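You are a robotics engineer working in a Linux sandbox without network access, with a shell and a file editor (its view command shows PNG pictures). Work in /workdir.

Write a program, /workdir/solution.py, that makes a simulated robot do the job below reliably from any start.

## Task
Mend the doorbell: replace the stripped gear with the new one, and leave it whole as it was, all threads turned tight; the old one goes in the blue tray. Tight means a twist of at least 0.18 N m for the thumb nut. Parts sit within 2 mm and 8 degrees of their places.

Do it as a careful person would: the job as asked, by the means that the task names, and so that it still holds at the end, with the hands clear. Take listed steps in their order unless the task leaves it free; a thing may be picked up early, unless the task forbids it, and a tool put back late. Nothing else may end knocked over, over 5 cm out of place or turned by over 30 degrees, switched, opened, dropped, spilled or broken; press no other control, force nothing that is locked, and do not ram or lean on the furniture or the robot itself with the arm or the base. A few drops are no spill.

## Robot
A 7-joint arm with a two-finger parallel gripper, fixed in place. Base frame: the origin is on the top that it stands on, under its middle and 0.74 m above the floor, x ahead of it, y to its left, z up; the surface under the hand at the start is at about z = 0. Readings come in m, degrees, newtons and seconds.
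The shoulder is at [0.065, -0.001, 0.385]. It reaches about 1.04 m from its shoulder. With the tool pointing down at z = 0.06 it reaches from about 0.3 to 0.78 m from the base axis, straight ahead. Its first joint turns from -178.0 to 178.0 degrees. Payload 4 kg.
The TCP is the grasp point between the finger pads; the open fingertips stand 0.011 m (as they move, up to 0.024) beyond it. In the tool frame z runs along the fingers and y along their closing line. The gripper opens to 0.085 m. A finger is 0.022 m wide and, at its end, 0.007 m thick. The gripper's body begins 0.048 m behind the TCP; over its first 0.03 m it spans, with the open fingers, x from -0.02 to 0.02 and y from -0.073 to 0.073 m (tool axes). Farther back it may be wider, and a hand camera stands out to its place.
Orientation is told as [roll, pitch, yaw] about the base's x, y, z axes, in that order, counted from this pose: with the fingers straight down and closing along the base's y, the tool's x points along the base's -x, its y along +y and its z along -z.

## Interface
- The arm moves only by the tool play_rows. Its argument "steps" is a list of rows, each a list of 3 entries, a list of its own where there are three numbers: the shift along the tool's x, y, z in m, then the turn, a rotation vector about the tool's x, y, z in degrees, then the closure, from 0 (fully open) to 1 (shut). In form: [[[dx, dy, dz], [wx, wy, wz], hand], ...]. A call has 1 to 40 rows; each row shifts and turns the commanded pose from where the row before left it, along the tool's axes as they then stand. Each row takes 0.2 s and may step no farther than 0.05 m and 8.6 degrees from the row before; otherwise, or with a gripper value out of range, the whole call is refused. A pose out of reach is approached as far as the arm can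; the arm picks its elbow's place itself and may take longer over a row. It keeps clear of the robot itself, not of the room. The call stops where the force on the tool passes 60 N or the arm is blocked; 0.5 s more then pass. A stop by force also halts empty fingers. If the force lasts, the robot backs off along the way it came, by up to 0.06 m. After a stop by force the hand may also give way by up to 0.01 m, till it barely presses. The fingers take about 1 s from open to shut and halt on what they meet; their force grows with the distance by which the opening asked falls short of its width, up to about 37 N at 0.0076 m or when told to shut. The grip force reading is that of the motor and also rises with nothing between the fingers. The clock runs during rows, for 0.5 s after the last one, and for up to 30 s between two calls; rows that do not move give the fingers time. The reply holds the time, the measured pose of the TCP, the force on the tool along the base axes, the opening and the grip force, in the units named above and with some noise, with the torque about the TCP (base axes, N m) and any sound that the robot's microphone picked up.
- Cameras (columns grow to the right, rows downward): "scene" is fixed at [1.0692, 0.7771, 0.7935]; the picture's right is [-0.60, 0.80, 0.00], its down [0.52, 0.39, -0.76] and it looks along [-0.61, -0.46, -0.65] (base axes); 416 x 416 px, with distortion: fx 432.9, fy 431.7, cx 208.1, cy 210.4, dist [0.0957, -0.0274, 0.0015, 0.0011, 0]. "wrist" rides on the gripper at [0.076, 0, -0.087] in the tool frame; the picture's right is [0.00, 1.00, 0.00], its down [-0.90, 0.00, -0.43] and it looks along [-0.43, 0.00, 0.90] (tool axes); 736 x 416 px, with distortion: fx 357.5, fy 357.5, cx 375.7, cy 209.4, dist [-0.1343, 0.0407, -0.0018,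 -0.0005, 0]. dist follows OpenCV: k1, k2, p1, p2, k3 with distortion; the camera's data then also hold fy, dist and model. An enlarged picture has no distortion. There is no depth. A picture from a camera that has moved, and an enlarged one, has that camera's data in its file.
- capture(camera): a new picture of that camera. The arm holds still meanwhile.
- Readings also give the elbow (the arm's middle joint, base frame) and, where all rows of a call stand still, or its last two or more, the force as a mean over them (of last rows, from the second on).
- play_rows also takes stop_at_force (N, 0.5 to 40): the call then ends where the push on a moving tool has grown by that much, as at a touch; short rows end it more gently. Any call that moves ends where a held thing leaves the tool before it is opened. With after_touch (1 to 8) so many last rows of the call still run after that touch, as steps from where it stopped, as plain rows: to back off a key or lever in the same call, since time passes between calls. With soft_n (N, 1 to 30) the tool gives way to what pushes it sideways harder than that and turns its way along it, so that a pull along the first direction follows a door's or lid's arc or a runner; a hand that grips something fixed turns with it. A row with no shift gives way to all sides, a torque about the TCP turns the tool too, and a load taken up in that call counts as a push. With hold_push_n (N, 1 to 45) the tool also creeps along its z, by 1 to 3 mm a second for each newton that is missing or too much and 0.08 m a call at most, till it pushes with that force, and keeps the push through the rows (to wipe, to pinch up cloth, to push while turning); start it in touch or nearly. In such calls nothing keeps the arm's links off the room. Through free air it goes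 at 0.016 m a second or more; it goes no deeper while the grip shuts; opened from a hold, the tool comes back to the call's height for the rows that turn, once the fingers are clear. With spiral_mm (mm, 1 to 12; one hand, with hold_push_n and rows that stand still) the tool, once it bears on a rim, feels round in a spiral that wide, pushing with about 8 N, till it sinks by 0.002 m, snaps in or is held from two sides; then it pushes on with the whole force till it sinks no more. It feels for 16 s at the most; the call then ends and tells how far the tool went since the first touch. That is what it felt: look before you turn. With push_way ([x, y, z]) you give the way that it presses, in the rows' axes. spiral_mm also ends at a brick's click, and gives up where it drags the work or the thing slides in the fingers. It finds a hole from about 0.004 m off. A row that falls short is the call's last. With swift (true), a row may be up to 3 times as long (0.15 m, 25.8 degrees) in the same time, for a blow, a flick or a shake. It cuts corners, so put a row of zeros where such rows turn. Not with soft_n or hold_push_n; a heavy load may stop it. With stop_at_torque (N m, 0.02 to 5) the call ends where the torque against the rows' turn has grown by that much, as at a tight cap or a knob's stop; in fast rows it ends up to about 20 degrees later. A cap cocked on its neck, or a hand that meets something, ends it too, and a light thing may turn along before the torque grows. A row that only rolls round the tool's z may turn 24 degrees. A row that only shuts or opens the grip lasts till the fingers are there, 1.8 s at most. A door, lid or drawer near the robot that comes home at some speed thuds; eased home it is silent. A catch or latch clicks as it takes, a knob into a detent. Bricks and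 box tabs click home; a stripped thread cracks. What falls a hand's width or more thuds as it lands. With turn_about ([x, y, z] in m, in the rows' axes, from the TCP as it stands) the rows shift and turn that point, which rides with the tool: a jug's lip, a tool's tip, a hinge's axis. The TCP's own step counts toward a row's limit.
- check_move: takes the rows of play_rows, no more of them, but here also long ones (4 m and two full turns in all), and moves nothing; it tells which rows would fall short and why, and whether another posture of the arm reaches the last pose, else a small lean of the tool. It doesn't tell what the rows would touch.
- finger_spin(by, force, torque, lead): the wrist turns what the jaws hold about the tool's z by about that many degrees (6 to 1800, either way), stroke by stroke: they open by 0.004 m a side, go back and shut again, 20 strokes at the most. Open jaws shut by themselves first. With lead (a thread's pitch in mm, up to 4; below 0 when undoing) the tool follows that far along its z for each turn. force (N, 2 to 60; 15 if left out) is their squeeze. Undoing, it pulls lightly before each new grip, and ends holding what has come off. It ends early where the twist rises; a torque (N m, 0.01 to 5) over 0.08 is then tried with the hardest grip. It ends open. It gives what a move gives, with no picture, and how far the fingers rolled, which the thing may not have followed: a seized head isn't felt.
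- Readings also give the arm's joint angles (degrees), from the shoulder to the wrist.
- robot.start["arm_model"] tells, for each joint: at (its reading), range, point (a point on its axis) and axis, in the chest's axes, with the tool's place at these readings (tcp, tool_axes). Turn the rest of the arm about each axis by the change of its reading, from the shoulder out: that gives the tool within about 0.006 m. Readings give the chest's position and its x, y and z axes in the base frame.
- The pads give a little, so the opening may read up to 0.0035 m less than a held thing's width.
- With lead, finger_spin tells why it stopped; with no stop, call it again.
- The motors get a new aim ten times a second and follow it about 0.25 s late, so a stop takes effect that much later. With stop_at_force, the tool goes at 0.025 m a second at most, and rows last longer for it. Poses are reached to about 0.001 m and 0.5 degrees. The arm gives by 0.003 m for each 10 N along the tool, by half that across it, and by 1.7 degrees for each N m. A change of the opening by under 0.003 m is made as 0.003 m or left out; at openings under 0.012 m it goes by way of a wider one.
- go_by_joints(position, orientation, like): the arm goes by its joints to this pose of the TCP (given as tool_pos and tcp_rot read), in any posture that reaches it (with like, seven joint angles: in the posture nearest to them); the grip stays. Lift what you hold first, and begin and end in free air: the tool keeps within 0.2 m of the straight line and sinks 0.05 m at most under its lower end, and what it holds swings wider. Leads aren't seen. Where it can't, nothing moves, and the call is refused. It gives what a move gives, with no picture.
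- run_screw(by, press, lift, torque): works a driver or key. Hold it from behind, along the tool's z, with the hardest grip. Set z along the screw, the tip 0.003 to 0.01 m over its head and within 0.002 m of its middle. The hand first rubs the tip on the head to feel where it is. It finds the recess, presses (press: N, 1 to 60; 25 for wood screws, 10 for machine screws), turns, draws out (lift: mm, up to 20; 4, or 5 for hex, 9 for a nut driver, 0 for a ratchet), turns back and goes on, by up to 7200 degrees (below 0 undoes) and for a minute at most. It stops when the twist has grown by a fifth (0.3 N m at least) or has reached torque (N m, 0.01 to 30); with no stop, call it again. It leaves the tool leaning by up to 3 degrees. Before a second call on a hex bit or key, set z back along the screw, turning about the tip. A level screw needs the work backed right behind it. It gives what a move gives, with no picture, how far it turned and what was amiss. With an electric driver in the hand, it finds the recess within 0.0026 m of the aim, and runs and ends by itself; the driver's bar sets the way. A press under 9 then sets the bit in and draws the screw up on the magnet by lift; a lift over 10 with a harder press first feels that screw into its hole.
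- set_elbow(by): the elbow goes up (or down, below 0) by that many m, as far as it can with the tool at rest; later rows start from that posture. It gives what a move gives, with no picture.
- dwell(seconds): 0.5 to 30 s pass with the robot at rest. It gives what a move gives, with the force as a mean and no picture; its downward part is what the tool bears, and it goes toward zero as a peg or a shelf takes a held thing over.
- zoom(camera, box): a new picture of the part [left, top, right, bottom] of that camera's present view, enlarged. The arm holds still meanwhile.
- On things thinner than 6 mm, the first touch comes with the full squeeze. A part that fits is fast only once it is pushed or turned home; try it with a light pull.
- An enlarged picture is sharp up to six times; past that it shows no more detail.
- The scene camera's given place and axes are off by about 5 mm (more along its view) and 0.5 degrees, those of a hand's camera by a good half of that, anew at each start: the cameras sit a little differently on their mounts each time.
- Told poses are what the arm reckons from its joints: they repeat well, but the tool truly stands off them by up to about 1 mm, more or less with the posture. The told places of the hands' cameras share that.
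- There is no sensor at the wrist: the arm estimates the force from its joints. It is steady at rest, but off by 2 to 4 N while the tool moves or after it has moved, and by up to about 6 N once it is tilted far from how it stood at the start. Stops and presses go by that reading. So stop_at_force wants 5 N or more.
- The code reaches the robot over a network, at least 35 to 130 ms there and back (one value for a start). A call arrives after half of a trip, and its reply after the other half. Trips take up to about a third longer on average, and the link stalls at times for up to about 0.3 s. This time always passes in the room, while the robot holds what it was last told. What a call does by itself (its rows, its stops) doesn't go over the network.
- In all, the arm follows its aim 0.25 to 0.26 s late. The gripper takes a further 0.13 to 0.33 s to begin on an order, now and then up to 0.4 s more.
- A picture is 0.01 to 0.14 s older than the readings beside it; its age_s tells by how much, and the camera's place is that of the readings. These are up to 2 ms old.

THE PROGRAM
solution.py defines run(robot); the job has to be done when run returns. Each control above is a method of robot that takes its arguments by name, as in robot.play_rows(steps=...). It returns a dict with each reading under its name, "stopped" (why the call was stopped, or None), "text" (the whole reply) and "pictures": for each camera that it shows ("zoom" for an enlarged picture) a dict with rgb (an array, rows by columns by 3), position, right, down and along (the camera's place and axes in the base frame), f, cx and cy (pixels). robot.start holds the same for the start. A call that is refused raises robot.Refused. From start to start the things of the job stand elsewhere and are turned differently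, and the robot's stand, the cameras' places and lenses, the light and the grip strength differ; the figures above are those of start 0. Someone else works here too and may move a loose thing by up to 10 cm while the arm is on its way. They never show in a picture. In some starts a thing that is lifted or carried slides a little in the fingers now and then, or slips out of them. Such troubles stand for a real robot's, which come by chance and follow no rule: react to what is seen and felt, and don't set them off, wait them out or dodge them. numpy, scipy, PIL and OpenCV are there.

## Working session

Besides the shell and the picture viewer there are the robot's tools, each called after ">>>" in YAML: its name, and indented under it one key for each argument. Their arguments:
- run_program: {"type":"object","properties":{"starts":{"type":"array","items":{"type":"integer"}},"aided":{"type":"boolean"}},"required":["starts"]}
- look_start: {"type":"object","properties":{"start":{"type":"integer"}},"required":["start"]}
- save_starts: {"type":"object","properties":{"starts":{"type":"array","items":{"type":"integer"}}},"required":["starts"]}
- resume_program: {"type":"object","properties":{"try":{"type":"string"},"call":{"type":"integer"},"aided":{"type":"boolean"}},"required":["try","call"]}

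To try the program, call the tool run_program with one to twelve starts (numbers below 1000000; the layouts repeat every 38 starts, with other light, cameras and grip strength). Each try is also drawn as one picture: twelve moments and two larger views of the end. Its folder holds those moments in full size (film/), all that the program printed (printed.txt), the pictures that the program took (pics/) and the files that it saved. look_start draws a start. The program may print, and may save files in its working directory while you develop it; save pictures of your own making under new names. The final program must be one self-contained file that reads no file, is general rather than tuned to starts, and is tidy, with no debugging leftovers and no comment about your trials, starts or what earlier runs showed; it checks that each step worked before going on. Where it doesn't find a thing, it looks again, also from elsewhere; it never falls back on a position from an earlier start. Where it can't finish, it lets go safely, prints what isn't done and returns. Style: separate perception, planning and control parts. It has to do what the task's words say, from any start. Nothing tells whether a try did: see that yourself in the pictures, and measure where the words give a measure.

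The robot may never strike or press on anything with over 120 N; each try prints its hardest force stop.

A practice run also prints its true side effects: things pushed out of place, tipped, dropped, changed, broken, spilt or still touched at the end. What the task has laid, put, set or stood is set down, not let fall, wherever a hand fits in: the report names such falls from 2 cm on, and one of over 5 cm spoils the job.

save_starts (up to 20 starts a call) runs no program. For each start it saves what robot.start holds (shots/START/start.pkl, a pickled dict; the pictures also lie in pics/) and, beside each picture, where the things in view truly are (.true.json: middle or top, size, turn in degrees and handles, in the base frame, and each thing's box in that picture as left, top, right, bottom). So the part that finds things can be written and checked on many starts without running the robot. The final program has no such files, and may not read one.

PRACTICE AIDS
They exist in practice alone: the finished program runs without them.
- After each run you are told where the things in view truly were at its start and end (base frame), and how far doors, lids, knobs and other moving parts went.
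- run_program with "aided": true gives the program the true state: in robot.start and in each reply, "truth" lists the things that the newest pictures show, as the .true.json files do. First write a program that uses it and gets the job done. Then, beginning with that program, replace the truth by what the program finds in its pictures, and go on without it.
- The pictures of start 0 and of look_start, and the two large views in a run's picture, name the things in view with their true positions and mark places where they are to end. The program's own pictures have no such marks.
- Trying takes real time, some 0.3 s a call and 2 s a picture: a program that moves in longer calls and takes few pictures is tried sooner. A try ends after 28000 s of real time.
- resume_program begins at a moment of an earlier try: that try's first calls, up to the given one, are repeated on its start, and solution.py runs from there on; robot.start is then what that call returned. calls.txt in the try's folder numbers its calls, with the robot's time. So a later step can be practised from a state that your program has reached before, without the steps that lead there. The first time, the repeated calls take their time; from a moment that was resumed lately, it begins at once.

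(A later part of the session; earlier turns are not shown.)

```bash
cd /workdir && cat dev/src/00_head* dev/src/10_things*
```

```text
"""Mend the doorbell: take it apart, swap the stripped gear for the new one, and put it together.

The file has five parts: what is known of the things, perception, planning, control, and the job.
Lengths are in metres and angles in degrees, in the base frame unless said otherwise.
"""
import contextlib
import copy
import functools
import itertools
import math
from dataclasses import dataclass, replace

import cv2
import numpy as np
from scipy.optimize import least_squares
from scipy.spatial.transform import Rotation

UP = np.array([0.0, 0.0, 1.0])


class Failure(Exception):
    """The job can't go on."""


class Mishap(Failure):
    """A step went wrong, but may be tried again."""


def turn(axis, degrees):
    return Rotation.from_euler(axis, degrees, degrees=True).as_matrix()


def turn_about(axis, degrees):
    return Rotation.from_rotvec(degrees * np.asarray(axis, float), degrees=True).as_matrix()


def unit(vectors):
    return np.asarray(vectors) / np.linalg.norm(vectors, axis=-1, keepdims=True)


def between(a, b):
    """The angle between two unit vectors."""
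    return math.degrees(math.acos(max(-1.0, min(1.0, float(a @ b)))))


def wrap(angle, period=360.0):
    return (angle + period / 2) % period - period / 2


def heading(degrees):
    return np.array([math.cos(math.radians(degrees)), math.sin(math.radians(degrees))])


def bearing(vector):
    return math.degrees(math.atan2(vector[1], vector[0]))


def at(place, z):
    return np.array([place[0], place[1], z], float)


def apart(a, b):
    return math.hypot(a[0] - b[0], a[1] - b[1])


# ---------------------------------------------------------------------------------------------
# What is known of the things. A thing's origin is the middle of its foot.
# ---------------------------------------------------------------------------------------------

@dataclass(frozen=True, eq=False)
class Pose:
    p: np.ndarray
    R: np.ndarray

    @staticmethod
    def flat(place, z, yaw=0.0):
        return Pose(at(place, z), turn("z", yaw))

    @property
    def yaw(self):
        return bearing(self.R[:, 0])

    @property
    def lean(self):
        """The angle between z and the upward vertical."""
        return between(self.R[:, 2], UP)

    def __matmul__(self, other):
        return Pose(self.p + self.R @ other.p, self.R @ other.R)

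    def inverse(self):
        return Pose(-self.R.T @ self.p, self.R.T)

    def shifted(self, shift):
        return Pose(self.p + shift, self.R)

    def lifted_to(self, z):
        return Pose(at(self.p, z), self.R)

    def place(self, points):
        return self.p + points @ self.R.T


def outside(a, b):
    """The signed distance from a square corner, given how far beyond each of its sides."""
    return np.sqrt(np.maximum(a, 0) ** 2 + np.maximum(b, 0) ** 2) + np.minimum(np.maximum(a, b), 0)


@dataclass(frozen=True)
class Solid:
    """A convex body: a profile of (radius, z) swept round a rectangle with these half sides."""
    profile: tuple
    half: tuple = (0, 0)
    centre: tuple = (0, 0)

    def sides(self):
        """Each stretch of the profile: its two ends and its outward normal."""
        ends = np.array(self.profile)
        for a, b in zip(ends, ends[1:]):
            yield a, b, unit([b[1] - a[1], a[0] - b[0]])

    def distance(self, points):
        x, y = (np.abs(points[..., i] - self.centre[i]) - self.half[i] for i in (0, 1))
        radius, z = outside(x, y), points[..., 2]
        aside = np.max([(radius - a[0]) * n[0] + (z - a[1]) * n[1] for a, _, n in self.sides()], 0)
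        return outside(aside, np.maximum(self.profile[0][1] - z, z - self.profile[-1][1]))

    def hull(self):
        ways = np.array([heading(angle) for angle in range(5, 360, 10)])
        return np.array([at(self.centre + np.sign(way) * self.half + radius * way, z)
                         for radius, z in self.profile for way in ways])


def disc(radius, low, high, x=0.0):
    return Solid(((radius, low), (radius, high)), centre=(x, 0))


def block(length, width, low, high, x=0.0, y=0.0):
    return Solid(((0, low), (0, high)), (length / 2, width / 2), (x, y))


def chain(corners, z, step=0.001):
    """Points along a closed line of edges, each with the edge's way."""
    corners = np.asarray(corners, float)
    rows = []
    for a, b in zip(corners, np.roll(corners, -1, 0)):
        count = max(1, round(np.linalg.norm(b - a) / step))
        rows += [(*(a + (b - a) * (i + 0.5) / count), z, *unit(b - a), 0) for i in range(count)]
    return np.array(rows)


def polygon(radius, sides, z, step=0.001, x=0.0):
    return chain([radius * heading(360 * i / sides) + (x, 0) for i in range(sides)], z, step)


def ring(radius, z, sides=48, x=0.0):
    return polygon(radius / math.cos(math.pi / sides), sides, z, 1.0, x)


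def rectangle(length, width, z, step=0.001):
    return chain(np.array([(1, 1), (-1, 1), (-1, -1), (1, -1)]) * (length / 2, width / 2), z, step)


def square(side, z, step=0.001):
    return rectangle(side, side, z, step)


def uprights(radius, count, low, high, first=0.0):
    """Edges along the axis, at equal turns round it."""
    return [(*(radius * heading(first + 360 * i / count)), z, *UP)
            for i in range(count) for z in np.arange(low, high, 0.0015)]


def teeth(count, tip, z):
    flank = [(tip - 0.0047, 0.0015), (tip - 0.0023, 0.00135), (tip, 0.00035)]
    tooth = [(x, -y) for x, y in flank] + flank[::-1]
    return chain([turn("z", 360 * i / count)[:2, :2] @ corner
                  for i in range(count) for corner in tooth], z, 0.003)


class Shape:
    """A body made of solids, with its sharp edges and the round solids that show a contour."""

    def __init__(self, solids, edges=(), rounded=()):
        self.solids = (*solids, *rounded)
        self.edges = np.vstack([np.empty((0, 6)), *edges])
        self.bands = np.array([     # (radius, z) and the normal, at each millimetre of profile
            (*(a + (b - a) * t), *normal) for solid in rounded for a, b, normal in solid.sides()
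            for t in np.arange(0.0005, math.dist(a, b), 0.001) / math.dist(a, b)])
        self.hull = np.vstack([solid.hull() for solid in self.solids])
        self.middle = (self.hull.min(0) + self.hull.max(0)) / 2
        self.radius = np.linalg.norm(self.hull - self.middle, axis=1).max()

    @property
    def lever(self):
        """How far most edges lie from the axis."""
        return np.sort(np.hypot(*self.edges[:, :2].T))[3 * len(self.edges) // 4]

    def distance(self, points):
        return np.min([solid.distance(points) for solid in self.solids], axis=0)

    def contour(self, eye):
        """The points at which the line of sight grazes the round solids, with the contour's way."""
        radius, z, out, up = self.bands.reshape(-1, 4).T
        cos = (out * radius + up * (z - eye[2])) / (out * max(math.hypot(*eye[:2]), 1e-6))
        rows = []
        for side in (1, -1):
            angle = math.atan2(eye[1], eye[0]) + side * np.arccos(np.clip(cos, -1, 1))
            x, y = np.cos(angle), np.sin(angle)
            points = np.stack([radius * x, radius * y, z], -1)
            ways = np.cross(np.stack([out * x, out * y, up], -1), unit(eye - points))
            rows.append(np.hstack([points, ways])[np.abs(cos) < 1])
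        return np.vstack(rows)

    def outline(self, eye):
        """The points and ways of the edges that are seen from a place in the body's own frame."""
        return self.outline_from(*(0.015 * np.rint(eye / 0.015)))

    @functools.lru_cache(maxsize=1500)
    def outline_from(self, *eye):
        rows = np.vstack([self.edges, self.contour(np.array(eye))])
        depths = 0.001 * 1.6 ** np.arange(1, 9)[:, None, None]
        rays = rows[:, :3] + depths * unit(eye - rows[:, :3])
        return np.float32(rows[self.distance(rays).min(0) > -0.0002])


@dataclass(frozen=True)
class Band:
    """Where the fingers can take a part, closing across its axis."""
    z: float            # over the part's foot
    depth: float        # the fingertips reach this far past it
    width: float
    grips: tuple        # turns from the part's x to the tool's x
    x: float = 0.0      # from the part's axis


@dataclass(frozen=True, eq=False)
class Part:
    name: str
    shape: Shape
    colour: str
    symmetry: float     # the shape repeats after this turn
    bands: tuple        # it is put on the bell by the first; the others serve to shift it
    seat_z: float       # of its foot, in the whole bell
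    clear_z: float      # of its foot, just free of what it is put on

    @property
    def height(self):
        return 2 * self.shape.middle[2]

    @property
    def radius(self):
        return np.hypot(*self.shape.hull[:, :2].T).max()

    def middle(self, pose):
        return pose.place(self.shape.middle)

    def lowest(self, pose):
        return pose.place(self.shape.hull)[:, 2].min()

    def seated(self, pose):
        """The level pose at the height of its seat that is nearest to this one."""
        return Pose.flat(self.middle(pose), self.seat_z, pose.yaw)


NUT_SHAPE = Shape(
    [],
    [polygon(0.013, 12, 0.014), polygon(0.013, 12, 0.004), ring(0.008, 0, 32), ring(0.004, 0, 16)],
    [disc(0.008, 0, 0.004), disc(0.0125, 0.004, 0.014),
     Solid(((0.0088, 0.014), (0.0088, 0.017), (0.008, 0.0195), (0.0055, 0.023), (0.002, 0.0249)))])
GONG_SHAPE = Shape(
    [],
    [ring(0.012, 0.046), ring(0.013, 0.045), ring(0.013, 0.036), ring(0.0032, 0.046, 16),
     ring(0.0525, 0, 72), ring(0.051, 0, 72)],
    [Solid(((0.013, 0.036), (0.013, 0.045), (0.012, 0.046))),
     Solid(((0.0525, 0), (0.052, 0.008), (0.0485, 0.017), (0.042, 0.025), (0.03, 0.032),
            (0.013, 0.036)))])
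STRIKER_SHAPE = Shape(
    [block(0.0276, 0.0276, 0.0012, 0.0088), block(0.0766, 0.014, 0, 0.0025),
     *(disc(0.0079, 0.0025, 0.007, x) for x in (-0.0337, 0.0337)), disc(0.001, 0, 0.01)],
    [square(0.0276, 0.0091), square(0.0276, 0.0007), square(0.021, 0.01), square(0.021, 0),
     square(0.0182, 0.0088), square(0.0182, 0.0012),
     *(ring(r, z, sides, x) for x in (-0.0337, 0.0337) for r, z, sides in
       ((0.003, 0.0089, 16), (0.0079, 0.0067, 32))),
     [row for row in rectangle(0.0766, 0.014, 0.0005, 0.0015) if abs(row[0]) > 0.015]])
PINION_SHAPE = Shape(
    [disc(0.0115, 0, 0.0095), block(0.018, 0.018, 0.013, 0.022), block(0.016, 0.016, 0.022, 0.023),
     disc(0.0135, 0.004, 0.005)],
    [ring(0.0169, 0.0126, 72), ring(0.0169, 0.0094, 72), ring(0.0073, 0.023), ring(0.0073, 0),
     square(0.018, 0.022), square(0.016, 0.023), square(0.018, 0.0128), teeth(12, 0.0135, 0),
     uprights(0.0135, 12, 0.001, 0.008), uprights(0.0125, 4, 0.014, 0.022, 45)],
    [disc(0.0169, 0.0094, 0.0126)])
GEAR_SHAPE = Shape(
    [disc(0.018, 0.001, 0.007), disc(0.013, 0, 0.008)],
    [teeth(16, 0.018, z) for z in (0, 0.008)] + [square(0.0096, z, 0.0008) for z in (0, 0.008)]
    + [square(0.0074, z, 0.0008) for z in (0.001, 0.007)])

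ANY_WAY = tuple(range(0, 360, 15))
TOOTH_GAPS = tuple(11.25 * i for i in range(1, 32, 2))
BY_FLATS = tuple(grip for grip in TOOTH_GAPS if abs(wrap(grip, 90)) < 12)   # of a gear's hole
NUT = Part("thumb nut", NUT_SHAPE, "steel", 30,
           (Band(0.009, 0.0057, 0.025, ANY_WAY[1::2]),), 0.082, 0.0915)
GONG = Part("gong", GONG_SHAPE, "brass", 0, (Band(0.042, 0.0043, 0.026, ANY_WAY),), 0.036, 0.0915)
STRIKER = Part("striker", STRIKER_SHAPE, "red", 180,
               (*(Band(z, 0.0035, 0.028, (0, 180)) for z in (0.006, 0.003)),
                *(Band(0.0045, 0.003, 0.016, (0, 180), x) for x in (-0.0337, 0.0337))),
               0.040, 0.0915)
PINION = Part("pinion", PINION_SHAPE, "steel", 90,
              (Band(0.0185, 0.0035, 0.018, ANY_WAY[::6]), Band(0.0112, 0.005, 0.034, ANY_WAY)),
              0.027, 0.0915)
NEW_GEAR = Part("new gear", GEAR_SHAPE, "brass", 90,
                (Band(0.0045, 0.0035, 0.0355, BY_FLATS), Band(0.0045, 0.0035, 0.0355, TOOTH_GAPS)),
                0.027, 0.037)
OLD_GEAR = replace(NEW_GEAR, name="stripped gear", colour="brown")

BOARD_TOP, PLATE_TOP, POST_TOP = 0.019, 0.024, 0.092
BASE = Shape(
    [block(0.168, 0.136, 0, BOARD_TOP), block(0.222, 0.022, 0, 0.006), disc(0.059, 0, PLATE_TOP)],
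    [rectangle(0.168, 0.136, BOARD_TOP, 0.003)])
POST = Shape([disc(0.007, 0, 0.072), disc(0.003, 0, POST_TOP)])
SPINDLE = Shape([block(0.007, 0.007, 0, 0.036)])
GEAR_DISTANCE = 0.029           # from the post to the spindle
PITCH = 0.001                   # of the nut's thread
THREAD_TURN = 6 * 360 + 9       # from tight to free

TRAY_SIZE = (0.14, 0.10)
TRAY_FLOOR, TRAY_RIM = 0.004, 0.025
TRAY = Shape([block(*TRAY_SIZE, 0, TRAY_FLOOR),
              *(block(0.008, TRAY_SIZE[1], 0, TRAY_RIM, x=x) for x in (-0.067, 0.067)),
              *(block(TRAY_SIZE[0], 0.008, 0, TRAY_RIM, y=y) for y in (-0.047, 0.047))])

SHEET_WIDTH, SHEET_HEIGHT = 0.42, 0.265     # the leaflet, which leans back on a stand
SHEET_LEAN, SHEET_DEPTH = 0.134, 0.195
```

```bash
cd /workdir && cat dev/src/20_perception.py
```

```text
# ---------------------------------------------------------------------------------------------
# Perception
# ---------------------------------------------------------------------------------------------

CELL = 0.003        # of a map of the table
SURE = 0.075        # the least score at which a fitted outline is taken for the part
FAIRLY_SURE = 0.06  # in each of several views


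def sample(image, pixels):
    pixels = pixels.astype(np.float32)
    return cv2.remap(image, pixels[..., 0], pixels[..., 1], cv2.INTER_LINEAR)


class View:
    """A picture with its camera; mount corrects the camera's place, along its own axes."""

    def __init__(self, picture, mount=(0, 0, 0), opening=None):
        self.rgb = np.asarray(picture["rgb"])
        self.axes = np.array([picture["right"], picture["down"], picture["along"]], float)
        self.origin = np.array(picture["position"], float) + np.array(mount) @ self.axes
        self.focal = np.array([picture["f"], picture.get("fy", picture["f"])], float)
        self.middle = np.array([picture["cx"], picture["cy"]], float)
        self.dist = picture.get("dist")
        self.opening = opening      # of the fingers, where they are in the picture
        self._edges = {}

    def slopes(self, points):
        local = (np.asarray(points) - self.origin) @ self.axes.T
        depth = np.maximum(local[..., 2], 1e-3)
        return local[..., 0] / depth, local[..., 1] / depth

    def project(self, points):
        x, y = self.slopes(points)
        if self.dist is not None:
            k1, k2, p1, p2, k3 = self.dist
            r2 = np.minimum(x * x + y * y, 2.5)
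            gain = 1 + r2 * (k1 + r2 * (k2 + r2 * k3))
            x, y = (x * gain + 2 * p1 * x * y + p2 * (r2 + 2 * x * x),
                    y * gain + p1 * (r2 + 2 * y * y) + 2 * p2 * x * y)
        return np.stack([x, y], -1) * self.focal + self.middle

    def shows(self, points):
        """Which points lie in the picture and clear of the fingers."""
        size = np.array(self.rgb.shape[1::-1])
        shown = (np.abs(self.project(points) - size / 2) < size / 2 - 2).all(-1)
        if self.opening is not None:
            x, y = self.slopes(points)
            shown &= (y < 0.04) | (np.abs(x) < 4 * (self.opening - 0.02))
        return shown

    def hues(self):
        """Warmth, yellow against purple, and brightness, each as a log ratio."""
        smooth = cv2.GaussianBlur(self.rgb.astype(np.float32), (0, 0), 1.0)
        red, green, blue = cv2.split(np.log(smooth + 4))
        return np.dstack([red - blue, green - (red + blue) / 2, (red + green + blue) / 3])

    def edges(self, blur):
        """The strength of edges, times the cosine and sine of twice their normal's angle."""
        blur = round(1.25 ** round(math.log(max(blur, 1), 1.25)), 1)
        if blur not in self._edges:
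            image = cv2.GaussianBlur(np.log(self.rgb.astype(np.float32) + 25), (0, 0), blur)
            gx = cv2.Sobel(image, cv2.CV_32F, 1, 0) * (blur / 8)
            gy = cv2.Sobel(image, cv2.CV_32F, 0, 1) * (blur / 8)
            xx, yy, xy = (gx * gx).sum(2), (gy * gy).sum(2), (gx * gy).sum(2)
            field = np.dstack([xx - yy, 2 * xy]) / ((xx + yy + 1e-4) ** 0.75)[..., None]
            self._edges[blur] = field - cv2.GaussianBlur(field, (0, 0), 4 * blur)
        return self._edges[blur]

    def outline(self, shape, middle, R):
        return shape.outline((self.origin - middle) @ R + shape.middle)

    def support(self, shape, places, R, step):
        """How well the picture bears out the shape, turned by R, with its middle at each place."""
        middle = places.mean(0)
        rows = self.outline(shape, middle, R)
        rows = rows[::max(1, round(len(rows) * step / 0.2))]
        points = middle + (rows[:, :3] - shape.middle) @ R.T
        pixels, onward = self.project([points, points + 1e-4 * rows[:, 3:] @ R.T])
        angle = 2 * np.arctan2(onward[:, 0] - pixels[:, 0], pixels[:, 1] - onward[:, 1])
        depths = (places - self.origin) @ self.axes[2]
        centres = self.project(places)
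        layout = np.vstack([(pixels - self.project(middle)).ravel(), np.tile(np.eye(2), len(rows))])
        spots = np.float32(np.c_[depths.mean() / depths, centres]) @ np.float32(layout)
        blur = 0.6 * max(step, 0.00025) * self.focal[0] / depths.mean()
        spots = spots.reshape(len(places), -1, 2)
        field = cv2.remap(self.edges(blur), spots, None, cv2.INTER_LINEAR)
        normals = np.float32(np.c_[np.cos(angle), np.sin(angle)])
        return field.reshape(len(places), -1) @ normals.ravel() / len(rows)


def steps(span, step):
    count = math.ceil(span / step - 1e-6)
    return np.arange(-count, count + 1) * step


def lattice(middle, step, shift, upward=UP, rise=0.0):
    """Places round middle: a step apart to the side, and a step times upward apart in height."""
    sideways = np.stack(np.meshgrid(steps(shift, step), steps(shift, step), [0]), -1)
    heights = steps(rise / upward[2], step)[:, None] * upward
    return middle + (sideways.reshape(-1, 1, 3) + heights).reshape(-1, 3)


@dataclass(frozen=True)
class Matcher:
    """Lays a shape on the edges of some views. Its poses are those of the shape's middle.

    The shape is free to shift sideways, and may be free to rise along a way, to spin about its
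    own z, and to tilt about hinges, which are ways in the base frame.
    """
    views: list
    shape: Shape
    upward: np.ndarray
    rises: bool
    spins: bool
    hinges: tuple

    def angle(self, step):
        """The turn that moves the shape's edges by about a step."""
        return math.degrees(step / self.shape.lever)

    def scan(self, places, turns, step, each=1):
        """Scores with their poses, best first, with so many for each of the turns."""
        found = []
        for R in turns:
            scores = np.mean([view.support(self.shape, places, R, step) for view in self.views], 0)
            found += [(float(scores[i]), Pose(places[i], R)) for i in np.argsort(-scores)[:each]]
        return ranked(found)

    def distinct(self, found, step, most):
        """The first so many poses that differ from one another by more than a few steps."""
        poses = []
        for _, pose in found:
            if not any(np.linalg.norm(pose.p - other.p) < 2.5 * step
                       and np.abs(pose.R - other.R).max() * self.shape.lever < 2.5 * step
                       for other in poses):
                poses.append(pose)
            if len(poses) == most:
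                break
        return poses

    def climb(self, pose, step):
        """Moves a pose uphill by a few steps; gives its new score and the new pose."""
        def look(pose, axis, angles):
            rise = 2 * step * self.upward[2] * self.rises
            turns = [turn_about(axis, angle) @ pose.R for angle in angles]
            return self.scan(lattice(pose.p, step, 2 * step, self.upward, rise), turns, step)[0]

        angles = steps(2, 1) * self.angle(step)
        for _ in range(2 if self.hinges else 1):
            for hinge in self.hinges:
                _, pose = look(pose, hinge, angles)
            score, pose = look(pose, pose.R[:, 2], angles if self.spins else [0])
        return score, pose

    def aligned(self, pose, step):
        """The matcher with each camera shifted a little, so that all views agree on the pose."""
        places = lattice(pose.p, step, 0.003)
        views = [copy.copy(view) for view in self.views]
        for view in views:
            seen = places[view.support(self.shape, places, pose.R, step).argmax()]
            view.origin = view.origin + pose.p - seen
        return replace(self, views=views)

    def weighed(self, found):
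        """The scores, raised for those poses that account for more edges, best first."""
        def weight(pose):
            return sum(len(view.outline(self.shape, pose.p, pose.R)) for view in self.views) ** 0.5

        return ranked((score * weight(pose), pose) for score, pose in found)

    def foot(self, pose):
        return Pose(pose.place(-self.shape.middle), pose.R)


def ranked(found):
    return sorted(found, key=lambda entry: -entry[0])


def best(fits):
    return max(fits, key=lambda entry: entry[1])


def fit(view, shape, guess, shift, spin=0.0, rise=0.0, tilt=0.0, hinges=()):
    """The pose near guess at which the shape lies best on the picture's edges, and its score.

    It may lie off by shift to the side, by rise in height, by spin about its own z, and by tilt
    about each of the hinges.
    """
    middle = guess.place(shape.middle)
    ray = middle - view.origin
    matcher = Matcher([view], shape, 4 * ray / ray[2], rise > 0, spin > 0, tuple(hinges))
    step = min(0.0015, max(0.0007, shift / 16))
    turns = [guess.R @ turn("z", angle) for angle in steps(spin, matcher.angle(step))]
    for hinge in hinges:
        turns = [turn_about(hinge, angle) @ R
                 for angle in steps(tilt, 2 * matcher.angle(step)) for R in turns]
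    found = matcher.scan(lattice(middle, step, shift, matcher.upward, rise), turns, step, 8)
    for most in (9, 3, 1, 1):
        poses = matcher.distinct(found, step, most)
        step /= 2
        found = ranked(matcher.climb(pose, step) for pose in poses)
    score, pose = found[0]
    return matcher.foot(pose), score


def attitudes(part, angle):
    """Turns that cover, so far apart, the ways in which a part may lie; a list for each lean."""
    def rolls(lean, way):
        if part is STRIKER:     # it may stand on its edge, but not on its end
            return np.arange(0, 180, angle) if abs(lean - 90) > 45 else (way,)
        return {PINION_SHAPE: (0, 22.5, 45, 67.5), GEAR_SHAPE: (0, 7.5, 15)}.get(part.shape, (0,))

    def ways(lean):
        return np.linspace(0, 360, max(1, round(360 * heading(lean)[1] / angle)), False)

    leans = np.linspace(0, 180, 2 * round(90 / angle) + 1)
    return [[turn_about(at(heading(way), 0), lean) @ turn("z", roll)
             for way in ways(lean) for roll in rolls(lean, way)]
            for lean in leans if lean < 91 or part.shape is not GEAR_SHAPE]


def locate(views, part, point):
    """The pose of a part that lies in any way at a point or over it, and its worst view's score."""
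    step, angle = (0.002, 10) if part.radius > 0.03 else (0.0015, 15)
    matcher = Matcher(views, part.shape, 1.5 * UP, True, part.symmetry > 0, tuple(np.eye(3)))
    places = lattice(point + 0.013 * UP, step, 8 * step, matcher.upward, 0.017)
    seeds = [seed for turns in attitudes(part, angle)
             for seed in matcher.distinct(matcher.scan(places, turns, step, 4), step, 4)]
    seeds = matcher.weighed(matcher.climb(seed, step / 2) for seed in seeds)

    def polish(pose):
        for fine in (0.0008, 0.0005, 0.0003, 0.0002):
            score, pose = matcher.aligned(pose, fine).climb(pose, fine)
        return score, pose

    _, pose = matcher.weighed(map(polish, matcher.distinct(seeds, step, 10)))[0]
    if part.symmetry == 90:     # the teeth repeat sooner than the whole, and the ends look alike
        flips = (0, 180) if part is PINION else (180 * (pose.lean > 90),)
        turns = [turn("x", flip) @ turn("z", 7.5 * i) for flip in flips for i in range(12)]
        _, pose = matcher.weighed(polish(Pose(pose.p, pose.R @ R)) for R in turns)[0]
    scores = [view.support(part.shape, pose.p[None], pose.R, 0.0002)[0]
              for view in matcher.aligned(pose, 0.0002).views]
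    return matcher.foot(pose), min(scores)


def base_yaw(views, place):
    """How the bell's board is turned, from views of all of it."""
    matcher = Matcher(views, BASE, UP, False, True, ())
    turns = [turn("z", yaw) for yaw in range(0, 180, 2)]
    _, pose = matcher.scan(lattice(at(place, BASE.middle[2]), 0.002, 0.004), turns, 0.002)[0]
    return matcher.climb(pose, 0.001)[1].yaw


def solve_mount(views, poses, z):
    """From one thing at height z seen from all sides: its place, the mount's error, the misfit."""
    def misfit(x):
        return np.ravel([pose.p + x[2:] @ view.axes - at(x, z) for view, pose in zip(views, poses)])

    solution = least_squares(misfit, np.r_[poses[0].p[:2], 0, 0, 0])
    return solution.x[:2], solution.x[2:], float(np.abs(solution.fun).max())


def share(mask, inner, outer):
    """For each cell of a map, the mean of mask over the ring between these radii around it."""
    count = int(outer / CELL)
    distance = np.hypot(*np.mgrid[-count:count + 1, -count:count + 1]) * CELL
    kernel = ((distance >= inner) & (distance <= outer)).astype(np.float32)
    return cv2.filter2D(mask.astype(np.float32), -1, kernel / kernel.sum(),
                        borderType=cv2.BORDER_CONSTANT)


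class Grid:
    """The cells of a square map."""

    def __init__(self, centre, half):
        self.line = steps(half, CELL)
        self.centre = np.array(centre[:2], float)
        self.xy = np.stack(np.meshgrid(self.line, self.line), -1) + self.centre

    def plane(self, z):
        return np.dstack([self.xy, np.full(self.xy.shape[:2], z)])

    def distance(self, place):
        return np.linalg.norm(self.xy - place[:2], axis=-1)

    def read(self, values, points):
        index = np.rint((points[..., :2] - self.xy[0, 0]) / CELL).astype(int)
        index = np.clip(index, 0, len(self.line) - 1)
        return values[index[..., 1], index[..., 0]]

    def peaks(self, score, least, spacing, most=3):
        """The places of the highest scores over least, a spacing apart, best first."""
        for _ in range(most):
            if score.max() > least:
                place = self.xy[np.unravel_index(score.argmax(), score.shape)]
                score = np.where(self.distance(place) < spacing, -1, score)
                yield place


def spot_bell(view):
    """The likely places of the bell in a wide view, best first: a brass disc on brown wood."""
    grid = Grid((0, 0), 0.9)
    warm, yellow, _ = cv2.split(view.hues())
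    common = np.percentile(yellow, 75)
    masks = (yellow > common + 0.08, (yellow < common - 0.04) & (warm > np.percentile(warm, 75)))
    brass, brown = (sample(mask.astype(np.float32), view.project(grid.plane(z)))
                    * view.shows(grid.plane(z)) for mask, z in zip(masks, (0.05, 0.02)))
    score = share(brass, 0, 0.05) - share(brass, 0.07, 0.11)
    score *= np.sqrt(np.maximum(share(brown, 0.06, 0.10), 0) + 0.02)
    return grid.peaks(score * (grid.distance((0, 0)) < 0.85), 0.25, 0.1)


COLOURS = {     # by hues taken relative to those of the table
    "table": lambda warm, yellow, bright: (np.abs(warm) < 0.17) & (np.abs(yellow) < 0.04)
    & (bright > -0.8) & (bright < 0.45),
    "paper": lambda warm, yellow, bright: (warm < -0.2) & (warm > -0.6) & (yellow > -0.08)
    & (bright > -0.25),
    "steel": lambda warm, yellow, bright: (warm < -0.14) & (warm > -0.65) & (bright > -0.42),
    "brass": lambda warm, yellow, bright: yellow > 0.06,
    "brown": lambda warm, yellow, bright: (warm > 0.03) & (np.abs(yellow) < 0.06) & (bright < -0.6),
    "red": lambda warm, yellow, bright: (yellow < -0.25) & (warm > 0.2),
    "blue": lambda warm, yellow, bright: warm < -0.58,
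}


def table_hues(view, bell):
    """The hues of the bare table: those of most of what lies round the bell."""
    points = np.array([[at(bell + radius * heading(angle), 0) for angle in range(0, 360, 3)]
                       for radius in (0.12, 0.14, 0.16)])
    return np.median(sample(view.hues(), view.project(points))[view.shows(points)], axis=0)


class Mosaic:
    """Views from the hand's camera, laid on a map of the table."""

    def __init__(self, views, wood, centre, half):
        self.views = views
        self.grid = Grid(centre, half)
        self.hues = []
        for view in views:
            hues = view.hues() - wood
            table = COLOURS["table"](hues[..., 0], hues[..., 1], 0)
            if table.any():
                hues[..., 2] -= np.median(hues[..., 2][table])
            self.hues.append(hues)

    def seen(self, z=0.0):
        return np.any([view.shows(self.grid.plane(z)) for view in self.views], axis=0)

    def coloured(self, colour, z=0.0, grid=None):
        """For each cell at this height, the share of its views in which it has this colour."""
        points = (grid or self.grid).plane(z)
        hits, looks = np.zeros((2, *points.shape[:2]), np.float32)
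        for view, hues in zip(self.views, self.hues):
            shown = view.shows(points)
            mask = COLOURS[colour](*cv2.split(hues)).astype(np.float32)
            hits += sample(mask, view.project(points)) * shown
            looks += shown
        return hits / np.maximum(looks, 1)

    def spot(self, part, z, allowed):
        """The likely places of a part with its middle at height z, best first."""
        mask = self.coloured(part.colour, z) * allowed
        core = min(part.radius, 0.018) if part is not GONG else part.radius
        score = share(mask, 0, core) - share(mask, part.radius + 0.008, part.radius + 0.02)
        return self.grid.peaks(score, 0.2, part.radius + 0.015, 4)

    def best_box(self, maps, half, yaws):
        """The pose and score of the best match; maps(x, y) gives pairs of a map and its mask."""
        line = steps(half, CELL)
        cells = np.stack(np.meshgrid(line, line), -1)
        most, pose = -math.inf, None
        for yaw in yaws:
            score = sum(cv2.filter2D(values, -1, mask / mask.sum(), borderType=cv2.BORDER_CONSTANT)
                        for values, mask in maps(cells @ heading(yaw), cells @ heading(yaw + 90)))
            if score.max() > most:
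                most = float(score.max())
                pose = Pose.flat(self.grid.xy.reshape(-1, 2)[score.argmax()], 0, yaw)
        return pose, most

    def tray(self):
        """The tray's likeliest pose, and a score that is 1 where all of it is seen."""
        z = 0.8 * TRAY_RIM
        blue = (2 * self.coloured("blue", z) - 1) * self.seen(z)

        def maps(x, y):
            beyond = np.maximum(np.abs(x) - TRAY_SIZE[0] / 2, np.abs(y) - TRAY_SIZE[1] / 2)
            return (blue, beyond < 0), (-np.maximum(blue, 0), (beyond > 0) & (beyond < 0.015))

        return self.best_box(maps, 0.11, range(0, 180, 3))

    def leaflet(self):
        """The middle of the leaflet's front edge, with y pointing back; None where there's none."""
        table = self.coloured("table")
        sheet = cv2.morphologyEx(self.coloured("paper"), cv2.MORPH_CLOSE, np.ones((15, 15))) - table
        half = SHEET_WIDTH / 2

        def maps(x, y):
            behind = (np.abs(x) < half) & (y > 0) & (y < 0.05)
            before = (np.abs(x) < half) & (y > -0.03) & (y < 0)
            ends = (np.abs(np.abs(x) - half) < 0.03) & (y > 0.002) & (y < 0.014)
            return ((sheet, behind), (table, before),
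                    (table, ends & ~behind), (-table, ends & behind))

        pose, score = self.best_box(maps, half + 0.05, range(0, 360, 2))
        return pose if score > 1.5 else None
```

```bash
cd /workdir && cat dev/src/30_planning.py
```

```text
# ---------------------------------------------------------------------------------------------
# Planning
# ---------------------------------------------------------------------------------------------

SHOULDER = np.array([0.06, 0.0, 0.385])
UPPER_ARM, FOREARM, HAND_LENGTH = 0.421, 0.314, 0.31
LEAST_STRETCH, FULL_STRETCH = 0.25, 0.708       # from the shoulder to the wrist's middle
WRIST_BEND, WRIST_TURN, ELBOW_SWING = 108, 150, 100
TIP = 0.0235            # the fingertips stand this far beyond the TCP
HALF_FINGER, FULL_OPENING, WRIST_RADIUS = 0.011, 0.085, 0.05
SLACK = 0.014           # the fingers pass a part this much wider than they grip it
PAD_CORNERS = ((0.004, 0.005), (0.006, 0.0015), (0.008, 0.0025))    # off the middle, behind the tip
MOST_TILT = 60
GONG_TILT = 72          # what it takes to set down a gong so that it falls on its rim
CLUTTER_TOP = 0.03      # taken for the height of whatever the map shows that isn't table
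LOOSE_TOP = 0.051       # over any part that lies on the table
DRAG = 0.03             # a part is drawn this far from what keeps the fingers off it
HIGH = 0.33             # the hand passes over the leaflet at this height


def tool_pose(place, z, facing, tilt=0.0):
    """The fingers down and the camera on the side of facing, to which the fingers lean by tilt."""
    return Pose(at(place, z), turn("z", facing) @ turn("y", -tilt) @ np.diag([1.0, -1.0, -1.0]))


def tilt_of(tool):
    return 180 - tool.lean


def upright(tool):
    return tool_pose(tool.p, tool.p[2], tool.yaw)


def is_steep(tool):
    return tilt_of(tool) > MOST_TILT + 3


def drawn_back(tool):
    """A tilted tool, moved back at the same height."""
    return tool.shifted(-0.09 * tool.R[:, 2] * (1, 1, 0))


def outward(place):
    """The bearing of a place from the shoulder."""
    return bearing(np.asarray(place)[:2] - SHOULDER[:2])


def across(pose):
    """The way to face, of the two at right angles to a thing's x, that turns the wrist less."""
    return outward(pose.p) + wrap(pose.yaw + 90 - outward(pose.p), 180)


def wrist_turn(tool):
    """How far the tool is turned from facing outward."""
    return wrap(tool.yaw - outward(tool.p))


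def wrist(tool):
    return tool.p - HAND_LENGTH * tool.R[:, 2]


def forearm(tool):
    """The way from the elbow to the wrist when the elbow is up."""
    reach = wrist(tool) - SHOULDER
    stretch = np.linalg.norm(reach)
    cos = (stretch ** 2 + FOREARM ** 2 - UPPER_ARM ** 2) / (2 * stretch * FOREARM)
    droop = math.degrees(math.acos(np.clip(cos, -1, 1)))
    return turn_about(unit(np.cross(UP, reach)), droop) @ unit(reach)


def swung_elbow(tool):
    """The elbow's place when it has swung out to the side from which a tilted tool points."""
    reach = wrist(tool) - SHOULDER
    swing = ELBOW_SWING * tool.R[:, 2] @ unit(np.cross(UP, reach))
    return wrist(tool) - FOREARM * turn_about(unit(reach), swing) @ forearm(tool)


def in_reach(tool, spare=0.0):
    """Whether the arm gets there with its elbow up."""
    return (LEAST_STRETCH + spare < np.linalg.norm(wrist(tool) - SHOULDER) < FULL_STRETCH - spare
            and apart(wrist(tool), SHOULDER) > 0.24
            and abs(wrist_turn(tool)) <= WRIST_TURN - tilt_of(tool) / 2
            and between(forearm(tool), tool.R[:, 2]) < WRIST_BEND)


def nearest_in_reach(place, z, near=0.32):
    """The place nearest to this one over which the upright tool can stand at height z."""
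    far = math.sqrt((FULL_STRETCH - 0.02) ** 2 - (z + HAND_LENGTH - SHOULDER[2]) ** 2)
    return SHOULDER[:2] + np.clip(apart(place, SHOULDER), near, far) * heading(outward(place))


def righted(tool):
    """The upright tool in this one's place, or as near to it as the arm reaches."""
    if in_reach(upright(tool)):
        return upright(tool)
    return tool_pose(nearest_in_reach(tool.p, tool.p[2]), tool.p[2], tool.yaw)


def path(a, b, step, angle):
    """Tool poses from after a up to b, at most a step and an angle apart.

    The turn about the vertical goes the way that keeps the wrist within its range.
    """
    swing = wrist_turn(b) - wrist_turn(a) + wrap(outward(b.p) - outward(a.p))
    first = turn("z", -a.yaw) @ a.R
    bend = Rotation.from_matrix(first.T @ turn("z", -b.yaw) @ b.R).as_rotvec()
    turning = abs(swing) + math.degrees(np.linalg.norm(bend))
    count = max(1, math.ceil(max(np.linalg.norm(b.p - a.p) / step, turning / angle)))
    return [Pose(a.p + t * (b.p - a.p),
                 turn("z", a.yaw + t * swing) @ first @ Rotation.from_rotvec(t * bend).as_matrix())
            for t in np.arange(1, count + 1) / count]


def finger_points(opening):
    """Points on both faces of the fingers, in the tool's frame."""
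    z = np.linspace(-0.048, TIP, 10)
    inner = np.full_like(z, opening / 2)
    thickness = (0.073 - opening / 2, 0.032, 0.018, 0.007)
    outer = inner + np.interp(z, (-0.048, -0.025, 0.005, TIP), thickness)
    x = np.interp(z, (-0.025, 0.005), (0.02, HALF_FINGER))
    return np.vstack([np.c_[i * x, j * y, z] for y in (inner, (inner + outer) / 2, outer)
                      for i in (-1, 0, 1) for j in (-1, 1)])


def low_corner(tool):
    """The lower end of the edge that the fingertips make when they are shut."""
    return tool.place(np.array([-math.copysign(HALF_FINGER, tool.R[2, 0]), 0, TIP]))


BODY_POINTS = np.array(     # on the gripper's palm and sides, the camera and the wrist
    [(x, y, -0.048) for x in steps(0.02, 0.01) for y in steps(0.07, 0.01)]
    + [(x, y, -0.08) for x in (-0.04, 0.04) for y in steps(0.06, 0.02)]
    + list(itertools.product((0.055, 0.075, 0.095), steps(0.045, 0.015), (-0.07, -0.11)))
    + [at(WRIST_RADIUS * heading(angle), z)
       for angle in range(0, 360, 30) for z in np.linspace(-0.08, -0.36, 12)])


def hand_points(opening):
    return np.vstack([finger_points(opening), BODY_POINTS])


def arm_points(tool, hand):
    """The hand's points at a pose of the tool, and points under where the forearm may lie."""
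    ends = (0.6 * wrist(tool) + 0.4 * SHOULDER, swung_elbow(tool))
    lines = np.vstack([np.linspace(wrist(tool), end, 12) for end in ends])
    return np.vstack([tool.place(hand), lines - 0.045 * UP])


class Room:
    """What stands on the table: a map of it, and the poses of the things that are known."""

    def __init__(self, base, mosaic):
        self.grid = Grid(base.p, 0.75)
        self.leaflet = mosaic.leaflet()
        self.fixed = {BASE: base}
        self.parts = {}     # those that aren't held
        self.centre_bell(base.lifted_to(NUT.seat_z))
        self.known = self.distance(BASE, self.grid.plane(0)) < 0.012
        self.add_map(mosaic)
        self.bare = self.distances(mosaic.coloured("table", grid=self.grid) > 0.7, 3)
        self.inland = self.distances(self.known > 0.5, 9)       # from edges and big things

    def add_map(self, mosaic):
        """Whatever any map has shown as table, tray or brass is no clutter."""
        shares = [mosaic.coloured(colour, grid=self.grid) for colour in ("table", "blue", "brass")]
        self.known = np.maximum(self.known, sum(shares))
        self.uncluttered = self.distances(self.known > 0.15, 3)

    def centre_bell(self, nut):
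        """Puts the whole bell under its nut."""
        self.bell = nut.p[:2]
        self.fixed[BASE] = self.fixed[POST] = base = Pose(at(nut.p, 0), self.fixed[BASE].R)
        self.parts.update({part: base.lifted_to(part.seat_z) for part in (GONG, PINION)})
        self.parts[NUT] = nut

    @staticmethod
    def distances(free, speck):
        """For each cell, how far the nearest patch lies that isn't free and is no mere speck."""
        free = cv2.morphologyEx(free.astype(np.uint8), cv2.MORPH_CLOSE, np.ones((speck, speck)))
        free = np.pad(free[1:-1, 1:-1], 1)
        return (cv2.distanceTransform(free, cv2.DIST_L2, 5) - 0.5) * CELL

    def bodies(self, but=None):
        yield from self.fixed.items()
        yield from ((part.shape, pose) for part, pose in self.parts.items() if part is not but)

    def distance(self, shape, points):
        return shape.distance(self.fixed[shape].inverse().place(points))

    def ground(self, points):
        """The height of what a part would lie on at these places."""
        z = np.zeros(points.shape[:-1])
        for shape, level in ((TRAY, TRAY_FLOOR), (BASE, BOARD_TOP), (BASE, PLATE_TOP)):
            z[self.distance(shape, points * (1, 1, 0) + (level - 0.001) * UP) < 0] = level
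        return z

    def skims(self, tool):
        """Whether the tool is tilted, with a corner of its fingers just over the ground."""
        corner = low_corner(tool)
        return tilt_of(tool) > 5 and corner[2] - self.ground(corner) < 0.004

    def post_gap(self, tool):
        """How far the wrist is from the post's tip, which could slip between the hand's points."""
        x, y, z = tool.inverse().place(at(self.bell, POST_TOP))
        return outside(math.hypot(x, y) - WRIST_RADIUS, z + 0.075)

    def leaflet_gap(self, points):
        """How far points are from the leaflet and its stand."""
        if self.leaflet is None:
            return np.full(points.shape[:-1], 1.0)
        x, y, z = np.moveaxis(self.leaflet.inverse().place(points), -1, 0)
        front = (SHEET_LEAN * z - SHEET_HEIGHT * y) / math.hypot(SHEET_LEAN, SHEET_HEIGHT)
        aside = np.maximum(np.abs(x) - SHEET_WIDTH / 2, 0)
        return np.hypot(aside, np.max([front, y - SHEET_DEPTH, z - SHEET_HEIGHT, 0 * z], axis=0))

    def gap(self, points, but=None, most=0.01):
        """How far points are from the low things, up to a limit; the table doesn't count."""
        clutter = np.hypot(self.grid.read(self.uncluttered, points),
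                           np.maximum(points[..., 2] - CLUTTER_TOP, 0))
        gap = np.minimum(clutter, most)
        for shape, pose in self.bodies(but):
            local = pose.inverse().place(points)
            near = np.linalg.norm(local - shape.middle, axis=-1) < shape.radius + most
            if near.any():
                gap[near] = np.minimum(gap[near], shape.distance(local[near]))
        return gap

    def headroom(self, points):
        """How far points have to rise to pass freely over the low things."""
        rise = LOOSE_TOP - points[:, 2].min()
        for shape, pose in self.bodies():
            hull, middle = pose.place(shape.hull), pose.place(shape.middle)
            spread = np.linalg.norm((hull - middle)[:, :2], axis=1).max()
            near = np.linalg.norm((points - middle)[:, :2], axis=1) < max(spread + 0.02, 0.055)
            if near.any():
                rise = max(rise, hull[:, 2].max() + 0.012 - points[near, 2].min())
        return rise

    def hover(self, part, pose):
        """How far a part at this pose is over the nearest likely support."""
        middle = part.middle(pose)
        lowest = min(pose.place(part.shape.hull), key=lambda point: point[2])
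        levels = list(self.ground(np.array([middle, lowest])))
        seat = SPINDLE if part.shape is GEAR_SHAPE else POST
        if seat in self.fixed and apart(middle, self.fixed[seat].p) < 0.006:
            levels.append(part.seat_z)
        return min((lowest[2] - level for level in levels), key=abs)

    def at_rest(self, part, pose):
        """A measured pose, set level where it nearly is, and down on a support that is near."""
        if pose.lean < 7:
            middle = part.middle(pose)
            pose = Pose.flat(middle, middle[2] - part.height / 2, pose.yaw)
        hover = self.hover(part, pose)
        return pose.shifted(-hover * UP) if abs(hover) < 0.005 else pose

    def hiding_places(self, part, mosaic):
        """Where a map shows a part's colour that nothing known accounts for, likeliest first."""
        cells = mosaic.grid.plane(0)
        ground = self.ground(cells)
        on_table = (self.grid.read(self.uncluttered, cells) > 0) & (self.distance(BASE, cells) > 0)
        allowed = (self.leaflet_gap(cells) > 0) & (on_table | (ground > 0))
        for other, pose in self.parts.items():
            if other.colour == part.colour:
                allowed &= mosaic.grid.distance(other.middle(pose)) > other.radius + 0.004
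        return [at(place, self.ground(at(place, 0)) + part.height / 2)
                for place in mosaic.spot(part, ground + part.height / 2, allowed)]

    def neighbours(self, part, pose):
        """The parts that were laid aside and now lie close to this one."""
        return [other for other, there in self.parts.items()
                if other is not OLD_GEAR and apart(there.p, self.bell) > 2 * GEAR_DISTANCE
                and apart(there.p, pose.p) < part.radius + other.radius + 0.02]


def footing(part, hold, tool):
    """The height of what meets the ground first: the held part or a fingertip."""
    return min(part.lowest(tool @ hold), low_corner(tool)[2])


def resting_tilt(part, hold):
    """The tool's tilt that sets a held part down most nearly upright, and the part's lean then."""
    if abs(hold.R[1, 2]) > 0.7:     # held by its ends
        return 0, 90
    swing = math.degrees(math.atan2(hold.R[0, 2], -hold.R[2, 2]))
    most = GONG_TILT if part is GONG else MOST_TILT
    for tilt in np.linspace(np.clip(swing, -most, most), 0, 13):
        tool = tool_pose((0, 0), 0, 0, tilt)
        if tool.place(BODY_POINTS)[:, 2].min() > footing(part, hold, tool) + 0.012:
            break
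    return tilt, abs(swing - tilt)


def resting_tool(part, hold, spot, facing):
    """The tool's pose at which a held part stands on a spot."""
    tool = tool_pose((0, 0), 0, facing, resting_tilt(part, hold)[0])
    return tool.shifted(spot - at(part.middle(tool @ hold), footing(part, hold, tool)))


@dataclass(frozen=True, eq=False)
class Grasp:
    width: float
    grip: float     # the turn about the part's axis
    hold: Pose      # of the part in the tool's frame
    plain: bool     # by the part's first band, with the fingers along its axis
    cost: float

    def tool(self, pose):
        return pose @ self.hold.inverse()


@functools.cache
def grasps(part):
    """All ways to hold a part; those cost less that let it be set upright with a deep grip."""
    found = []

    def add(width, tool, grips, cost, hollow=False):
        fingers = np.vstack([finger_points(width + extra) for extra in (0.003, SLACK)])
        if hollow or part.shape.distance(tool.place(fingers)).min() > 0.0004:
            cost += 5 * (cost > 0) + resting_tilt(part, tool.inverse())[1] / 2
            found.extend(Grasp(width, grip, (Pose.flat((0, 0), 0, grip) @ tool).inverse(),
                               cost < 1, cost) for grip in grips)

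    for rank, band in enumerate(part.bands):
        pads = [(0, band.depth), *PAD_CORNERS, *((-x, depth) for x, depth in PAD_CORNERS)]
        for swing, (x, depth) in itertools.product(range(-170, 180, 10), pads):
            tool = tool_pose((band.x, 0), band.z, 0, swing) @ Pose.flat((-x, 0), depth - TIP)
            add(band.width, tool, band.grips, rank + abs(swing) / 20 + 700 * abs(x))
    if part.radius < 0.02:
        for side in (90, -90):
            tool = Pose(part.shape.middle, turn("x", side)) @ Pose.flat((0, 0), 0.007 - TIP)
            add(part.height, tool, ANY_WAY, 5)
    if part is GONG:    # where it lies on its back, it is pinched by its wall
        for y in (-0.051, 0.051):
            tool = tool_pose((0, y), 0.005, 0, 130) @ Pose.flat((-0.0045, 0), 0.008 - TIP)
            add(0.005, tool, ANY_WAY, 5, hollow=True)
    return found


def plan_grasp(room, part, pose, liked=None, shunned=()):
    """The best grasp of a part where it lies, or None. Tools near the shunned ones come last."""
    options = []
    for grasp in grasps(part):
        tool = grasp.tool(pose)
        if tilt_of(tool) < MOST_TILT and abs(tool.R[2, 1]) < 0.6:
            cost = (grasp.cost + tilt_of(tool) / 8 + abs(wrist_turn(tool)) / 100
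                    + 2 * (liked is not None and grasp.grip != liked)
                    + 12 * sum(np.abs(tool.R - other.R).max() < 0.3 for other in shunned))
            options.append((cost, grasp, tool))
    least, chosen = math.inf, None
    for cost, grasp, tool in sorted(options, key=lambda option: option[0]):
        if cost >= least:
            break
        back = tool.shifted(-0.08 * tool.R[:, 2])
        within = tool.place(finger_points(0.5 * grasp.width))
        if not (in_reach(tool) and in_reach(back) and room.post_gap(tool) > 0
                and room.distance(TRAY, within).min() > 0):
            continue
        coming = arm_points(tool, hand_points(grasp.width + SLACK))
        coming = np.vstack([coming, coming - 0.03 * tool.R[:, 2]])
        points = np.vstack([coming, tool.place(finger_points(grasp.width))])
        tall = room.leaflet_gap(points).min()
        if points[:, 2].min() < 0.0005 or tall < 0.006 or room.gap(points, part).min() < 0.0005:
            continue
        side_room = room.gap(coming + 0.007 * UP, part).min()
        cost += 300 * max(0.025 - tall, 0) + 1500 * max(0.007 - side_room, 0)
        if cost < least:
            least, chosen = cost, grasp
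    return chosen


def plan_drag(room, part, pose):
    """The shut fingers on top of a part and a shift that brings it into the open, or None.

    A striker that stands on its edge is drawn so that it topples onto its foot.
    """
    def gaps(points):
        return np.minimum(room.gap(points, part, 0.03), room.leaflet_gap(points))

    def is_free(tool):
        return (in_reach(tool, 0.005) and room.post_gap(tool) > 0
                and gaps(arm_points(tool, hand_points(0))).min() > 0.001)

    def cost(shift):
        if part is STRIKER and abs(pose.lean - 90) < 30:
            return shift @ pose.R[:, 2]
        cramped = plan_grasp(room, part, pose.shifted(0.7 * shift)) is None
        return cramped - gaps(hull + shift).mean()

    hull = pose.place(part.shape.hull)
    top = at(part.middle(pose), hull[:, 2].max())
    tools = [tool_pose(top, top[2], outward(top) + angle, tilt) @ Pose.flat((0, 0), -TIP)
             for tilt in (0, 15, 30) for angle in sorted(steps(135, 45), key=abs)]
    for shift in sorted((at(DRAG * heading(angle), 0) for angle in range(0, 360, 30)), key=cost):
        stages = np.linspace(0, shift, 5)
        if all(gaps(hull + stage + 0.003 * UP).min() > 0 for stage in stages[1:]):
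            for tool in tools:
                if all(is_free(tool.shifted(stage)) for stage in stages):
                    return tool, shift
    return None


def plan_spot(room, part, hold, opening, facing, shunned=()):
    """A spot on bare table near the bell for a held part, and the way that the tool then faces."""
    cells = room.grid.plane(0.005)
    spare = np.minimum(room.bare, room.gap(cells, most=0.1) - 0.012) - max(part.radius, 0.03)
    cost = room.grid.distance(room.bell) + 4 * np.maximum(0.03 - spare, 0)
    cost += 2 * np.maximum(0.13 - room.inland, 0)
    cost += 4 * np.maximum(room.grid.distance(SHOULDER) - 0.73, 0)
    for place in shunned:
        spare[room.grid.distance(place) < 0.04] = 0
    for place in room.grid.peaks(np.where(spare > 0.004, 2 - cost, 0), 0, 0.015, 400):
        for change in sorted(range(-180, 180, 15), key=abs):
            tool = resting_tool(part, hold, at(place, 0), facing + change)
            poses, hand = [tool, tool.shifted(0.08 * UP), upright(tool)], hand_points(opening)
            if is_steep(tool):
                poses[-1], hand = drawn_back(tool), hand_points(FULL_OPENING)
            if all(in_reach(pose, 0.01) and room.leaflet_gap(arm_points(pose, hand)).min() > 0.03
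                   and min(room.post_gap(pose), *room.gap(pose.place(hand))) > 0.008
                   for pose in poses):
                return at(place, 0), facing + change
    raise Failure(f"there is no free place for the {part.name}")


def along(route):
    return [route[0]] + [pose for leg in zip(route, route[1:]) for pose in path(*leg, 0.02, 15)]


def clearing(room, corners, hand, loaded):
    """Routes by way of the corners that lift the hand's points over the low things, best first.

    A load is carried no higher than is needed at each place, so that it can't fall far.
    """
    track = along([pose.lifted_to(0) for pose in corners])
    heights = [room.headroom(pose.place(hand)) for pose in track]
    if loaded:
        low = [pose.lifted_to(z) for pose, z in zip(track, heights)]
        for end in (0, -1):
            low[end] = corners[end].lifted_to(max(heights[end], corners[end].p[2]))
        yield low
    yield [pose.lifted_to(max(*heights, pose.p[2])) for pose in corners]


def plan_route(room, start, goal, hand, loaded):
    """Tool poses that lead the hand's points over the low things and round the leaflet to goal.

    Where it can, the tool is tilted only at the two ends, as swinging it about winds up the wrist.
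    """
    def leaflet_gap(poses):
        return room.leaflet_gap(np.vstack([arm_points(pose, hand) for pose in poses])).min()

    first, last = righted(start), righted(goal)
    middle = at((start.p + goal.p) / 2, min(start.p[2], goal.p[2]))
    asides = [Pose(middle + at(size * heading(angle), 0), last.R)
              for size in (0.06, 0.12, 0.18) for angle in range(0, 360, 45)]
    for detour in [[first, last], [last], [first], []] + [[aside] for aside in asides]:
        for route in clearing(room, [start, *detour, goal], hand, loaded):
            poses = along(route)
            needed = min(0.025, 0.8 * leaflet_gap([route[0], route[-1]]))
            if all(map(in_reach, poses[1:-1])) and leaflet_gap(poses) >= needed:
                return route + [goal]
    top = HIGH - TIP - min(pose.lifted_to(0).place(hand)[:, 2].min() for pose in (start, goal))
    ends = [pose.lifted_to(top) for pose in (start, goal)]
    return [*filter(in_reach, ends[:1]), *map(righted, ends), *filter(in_reach, ends[1:]), goal]
```

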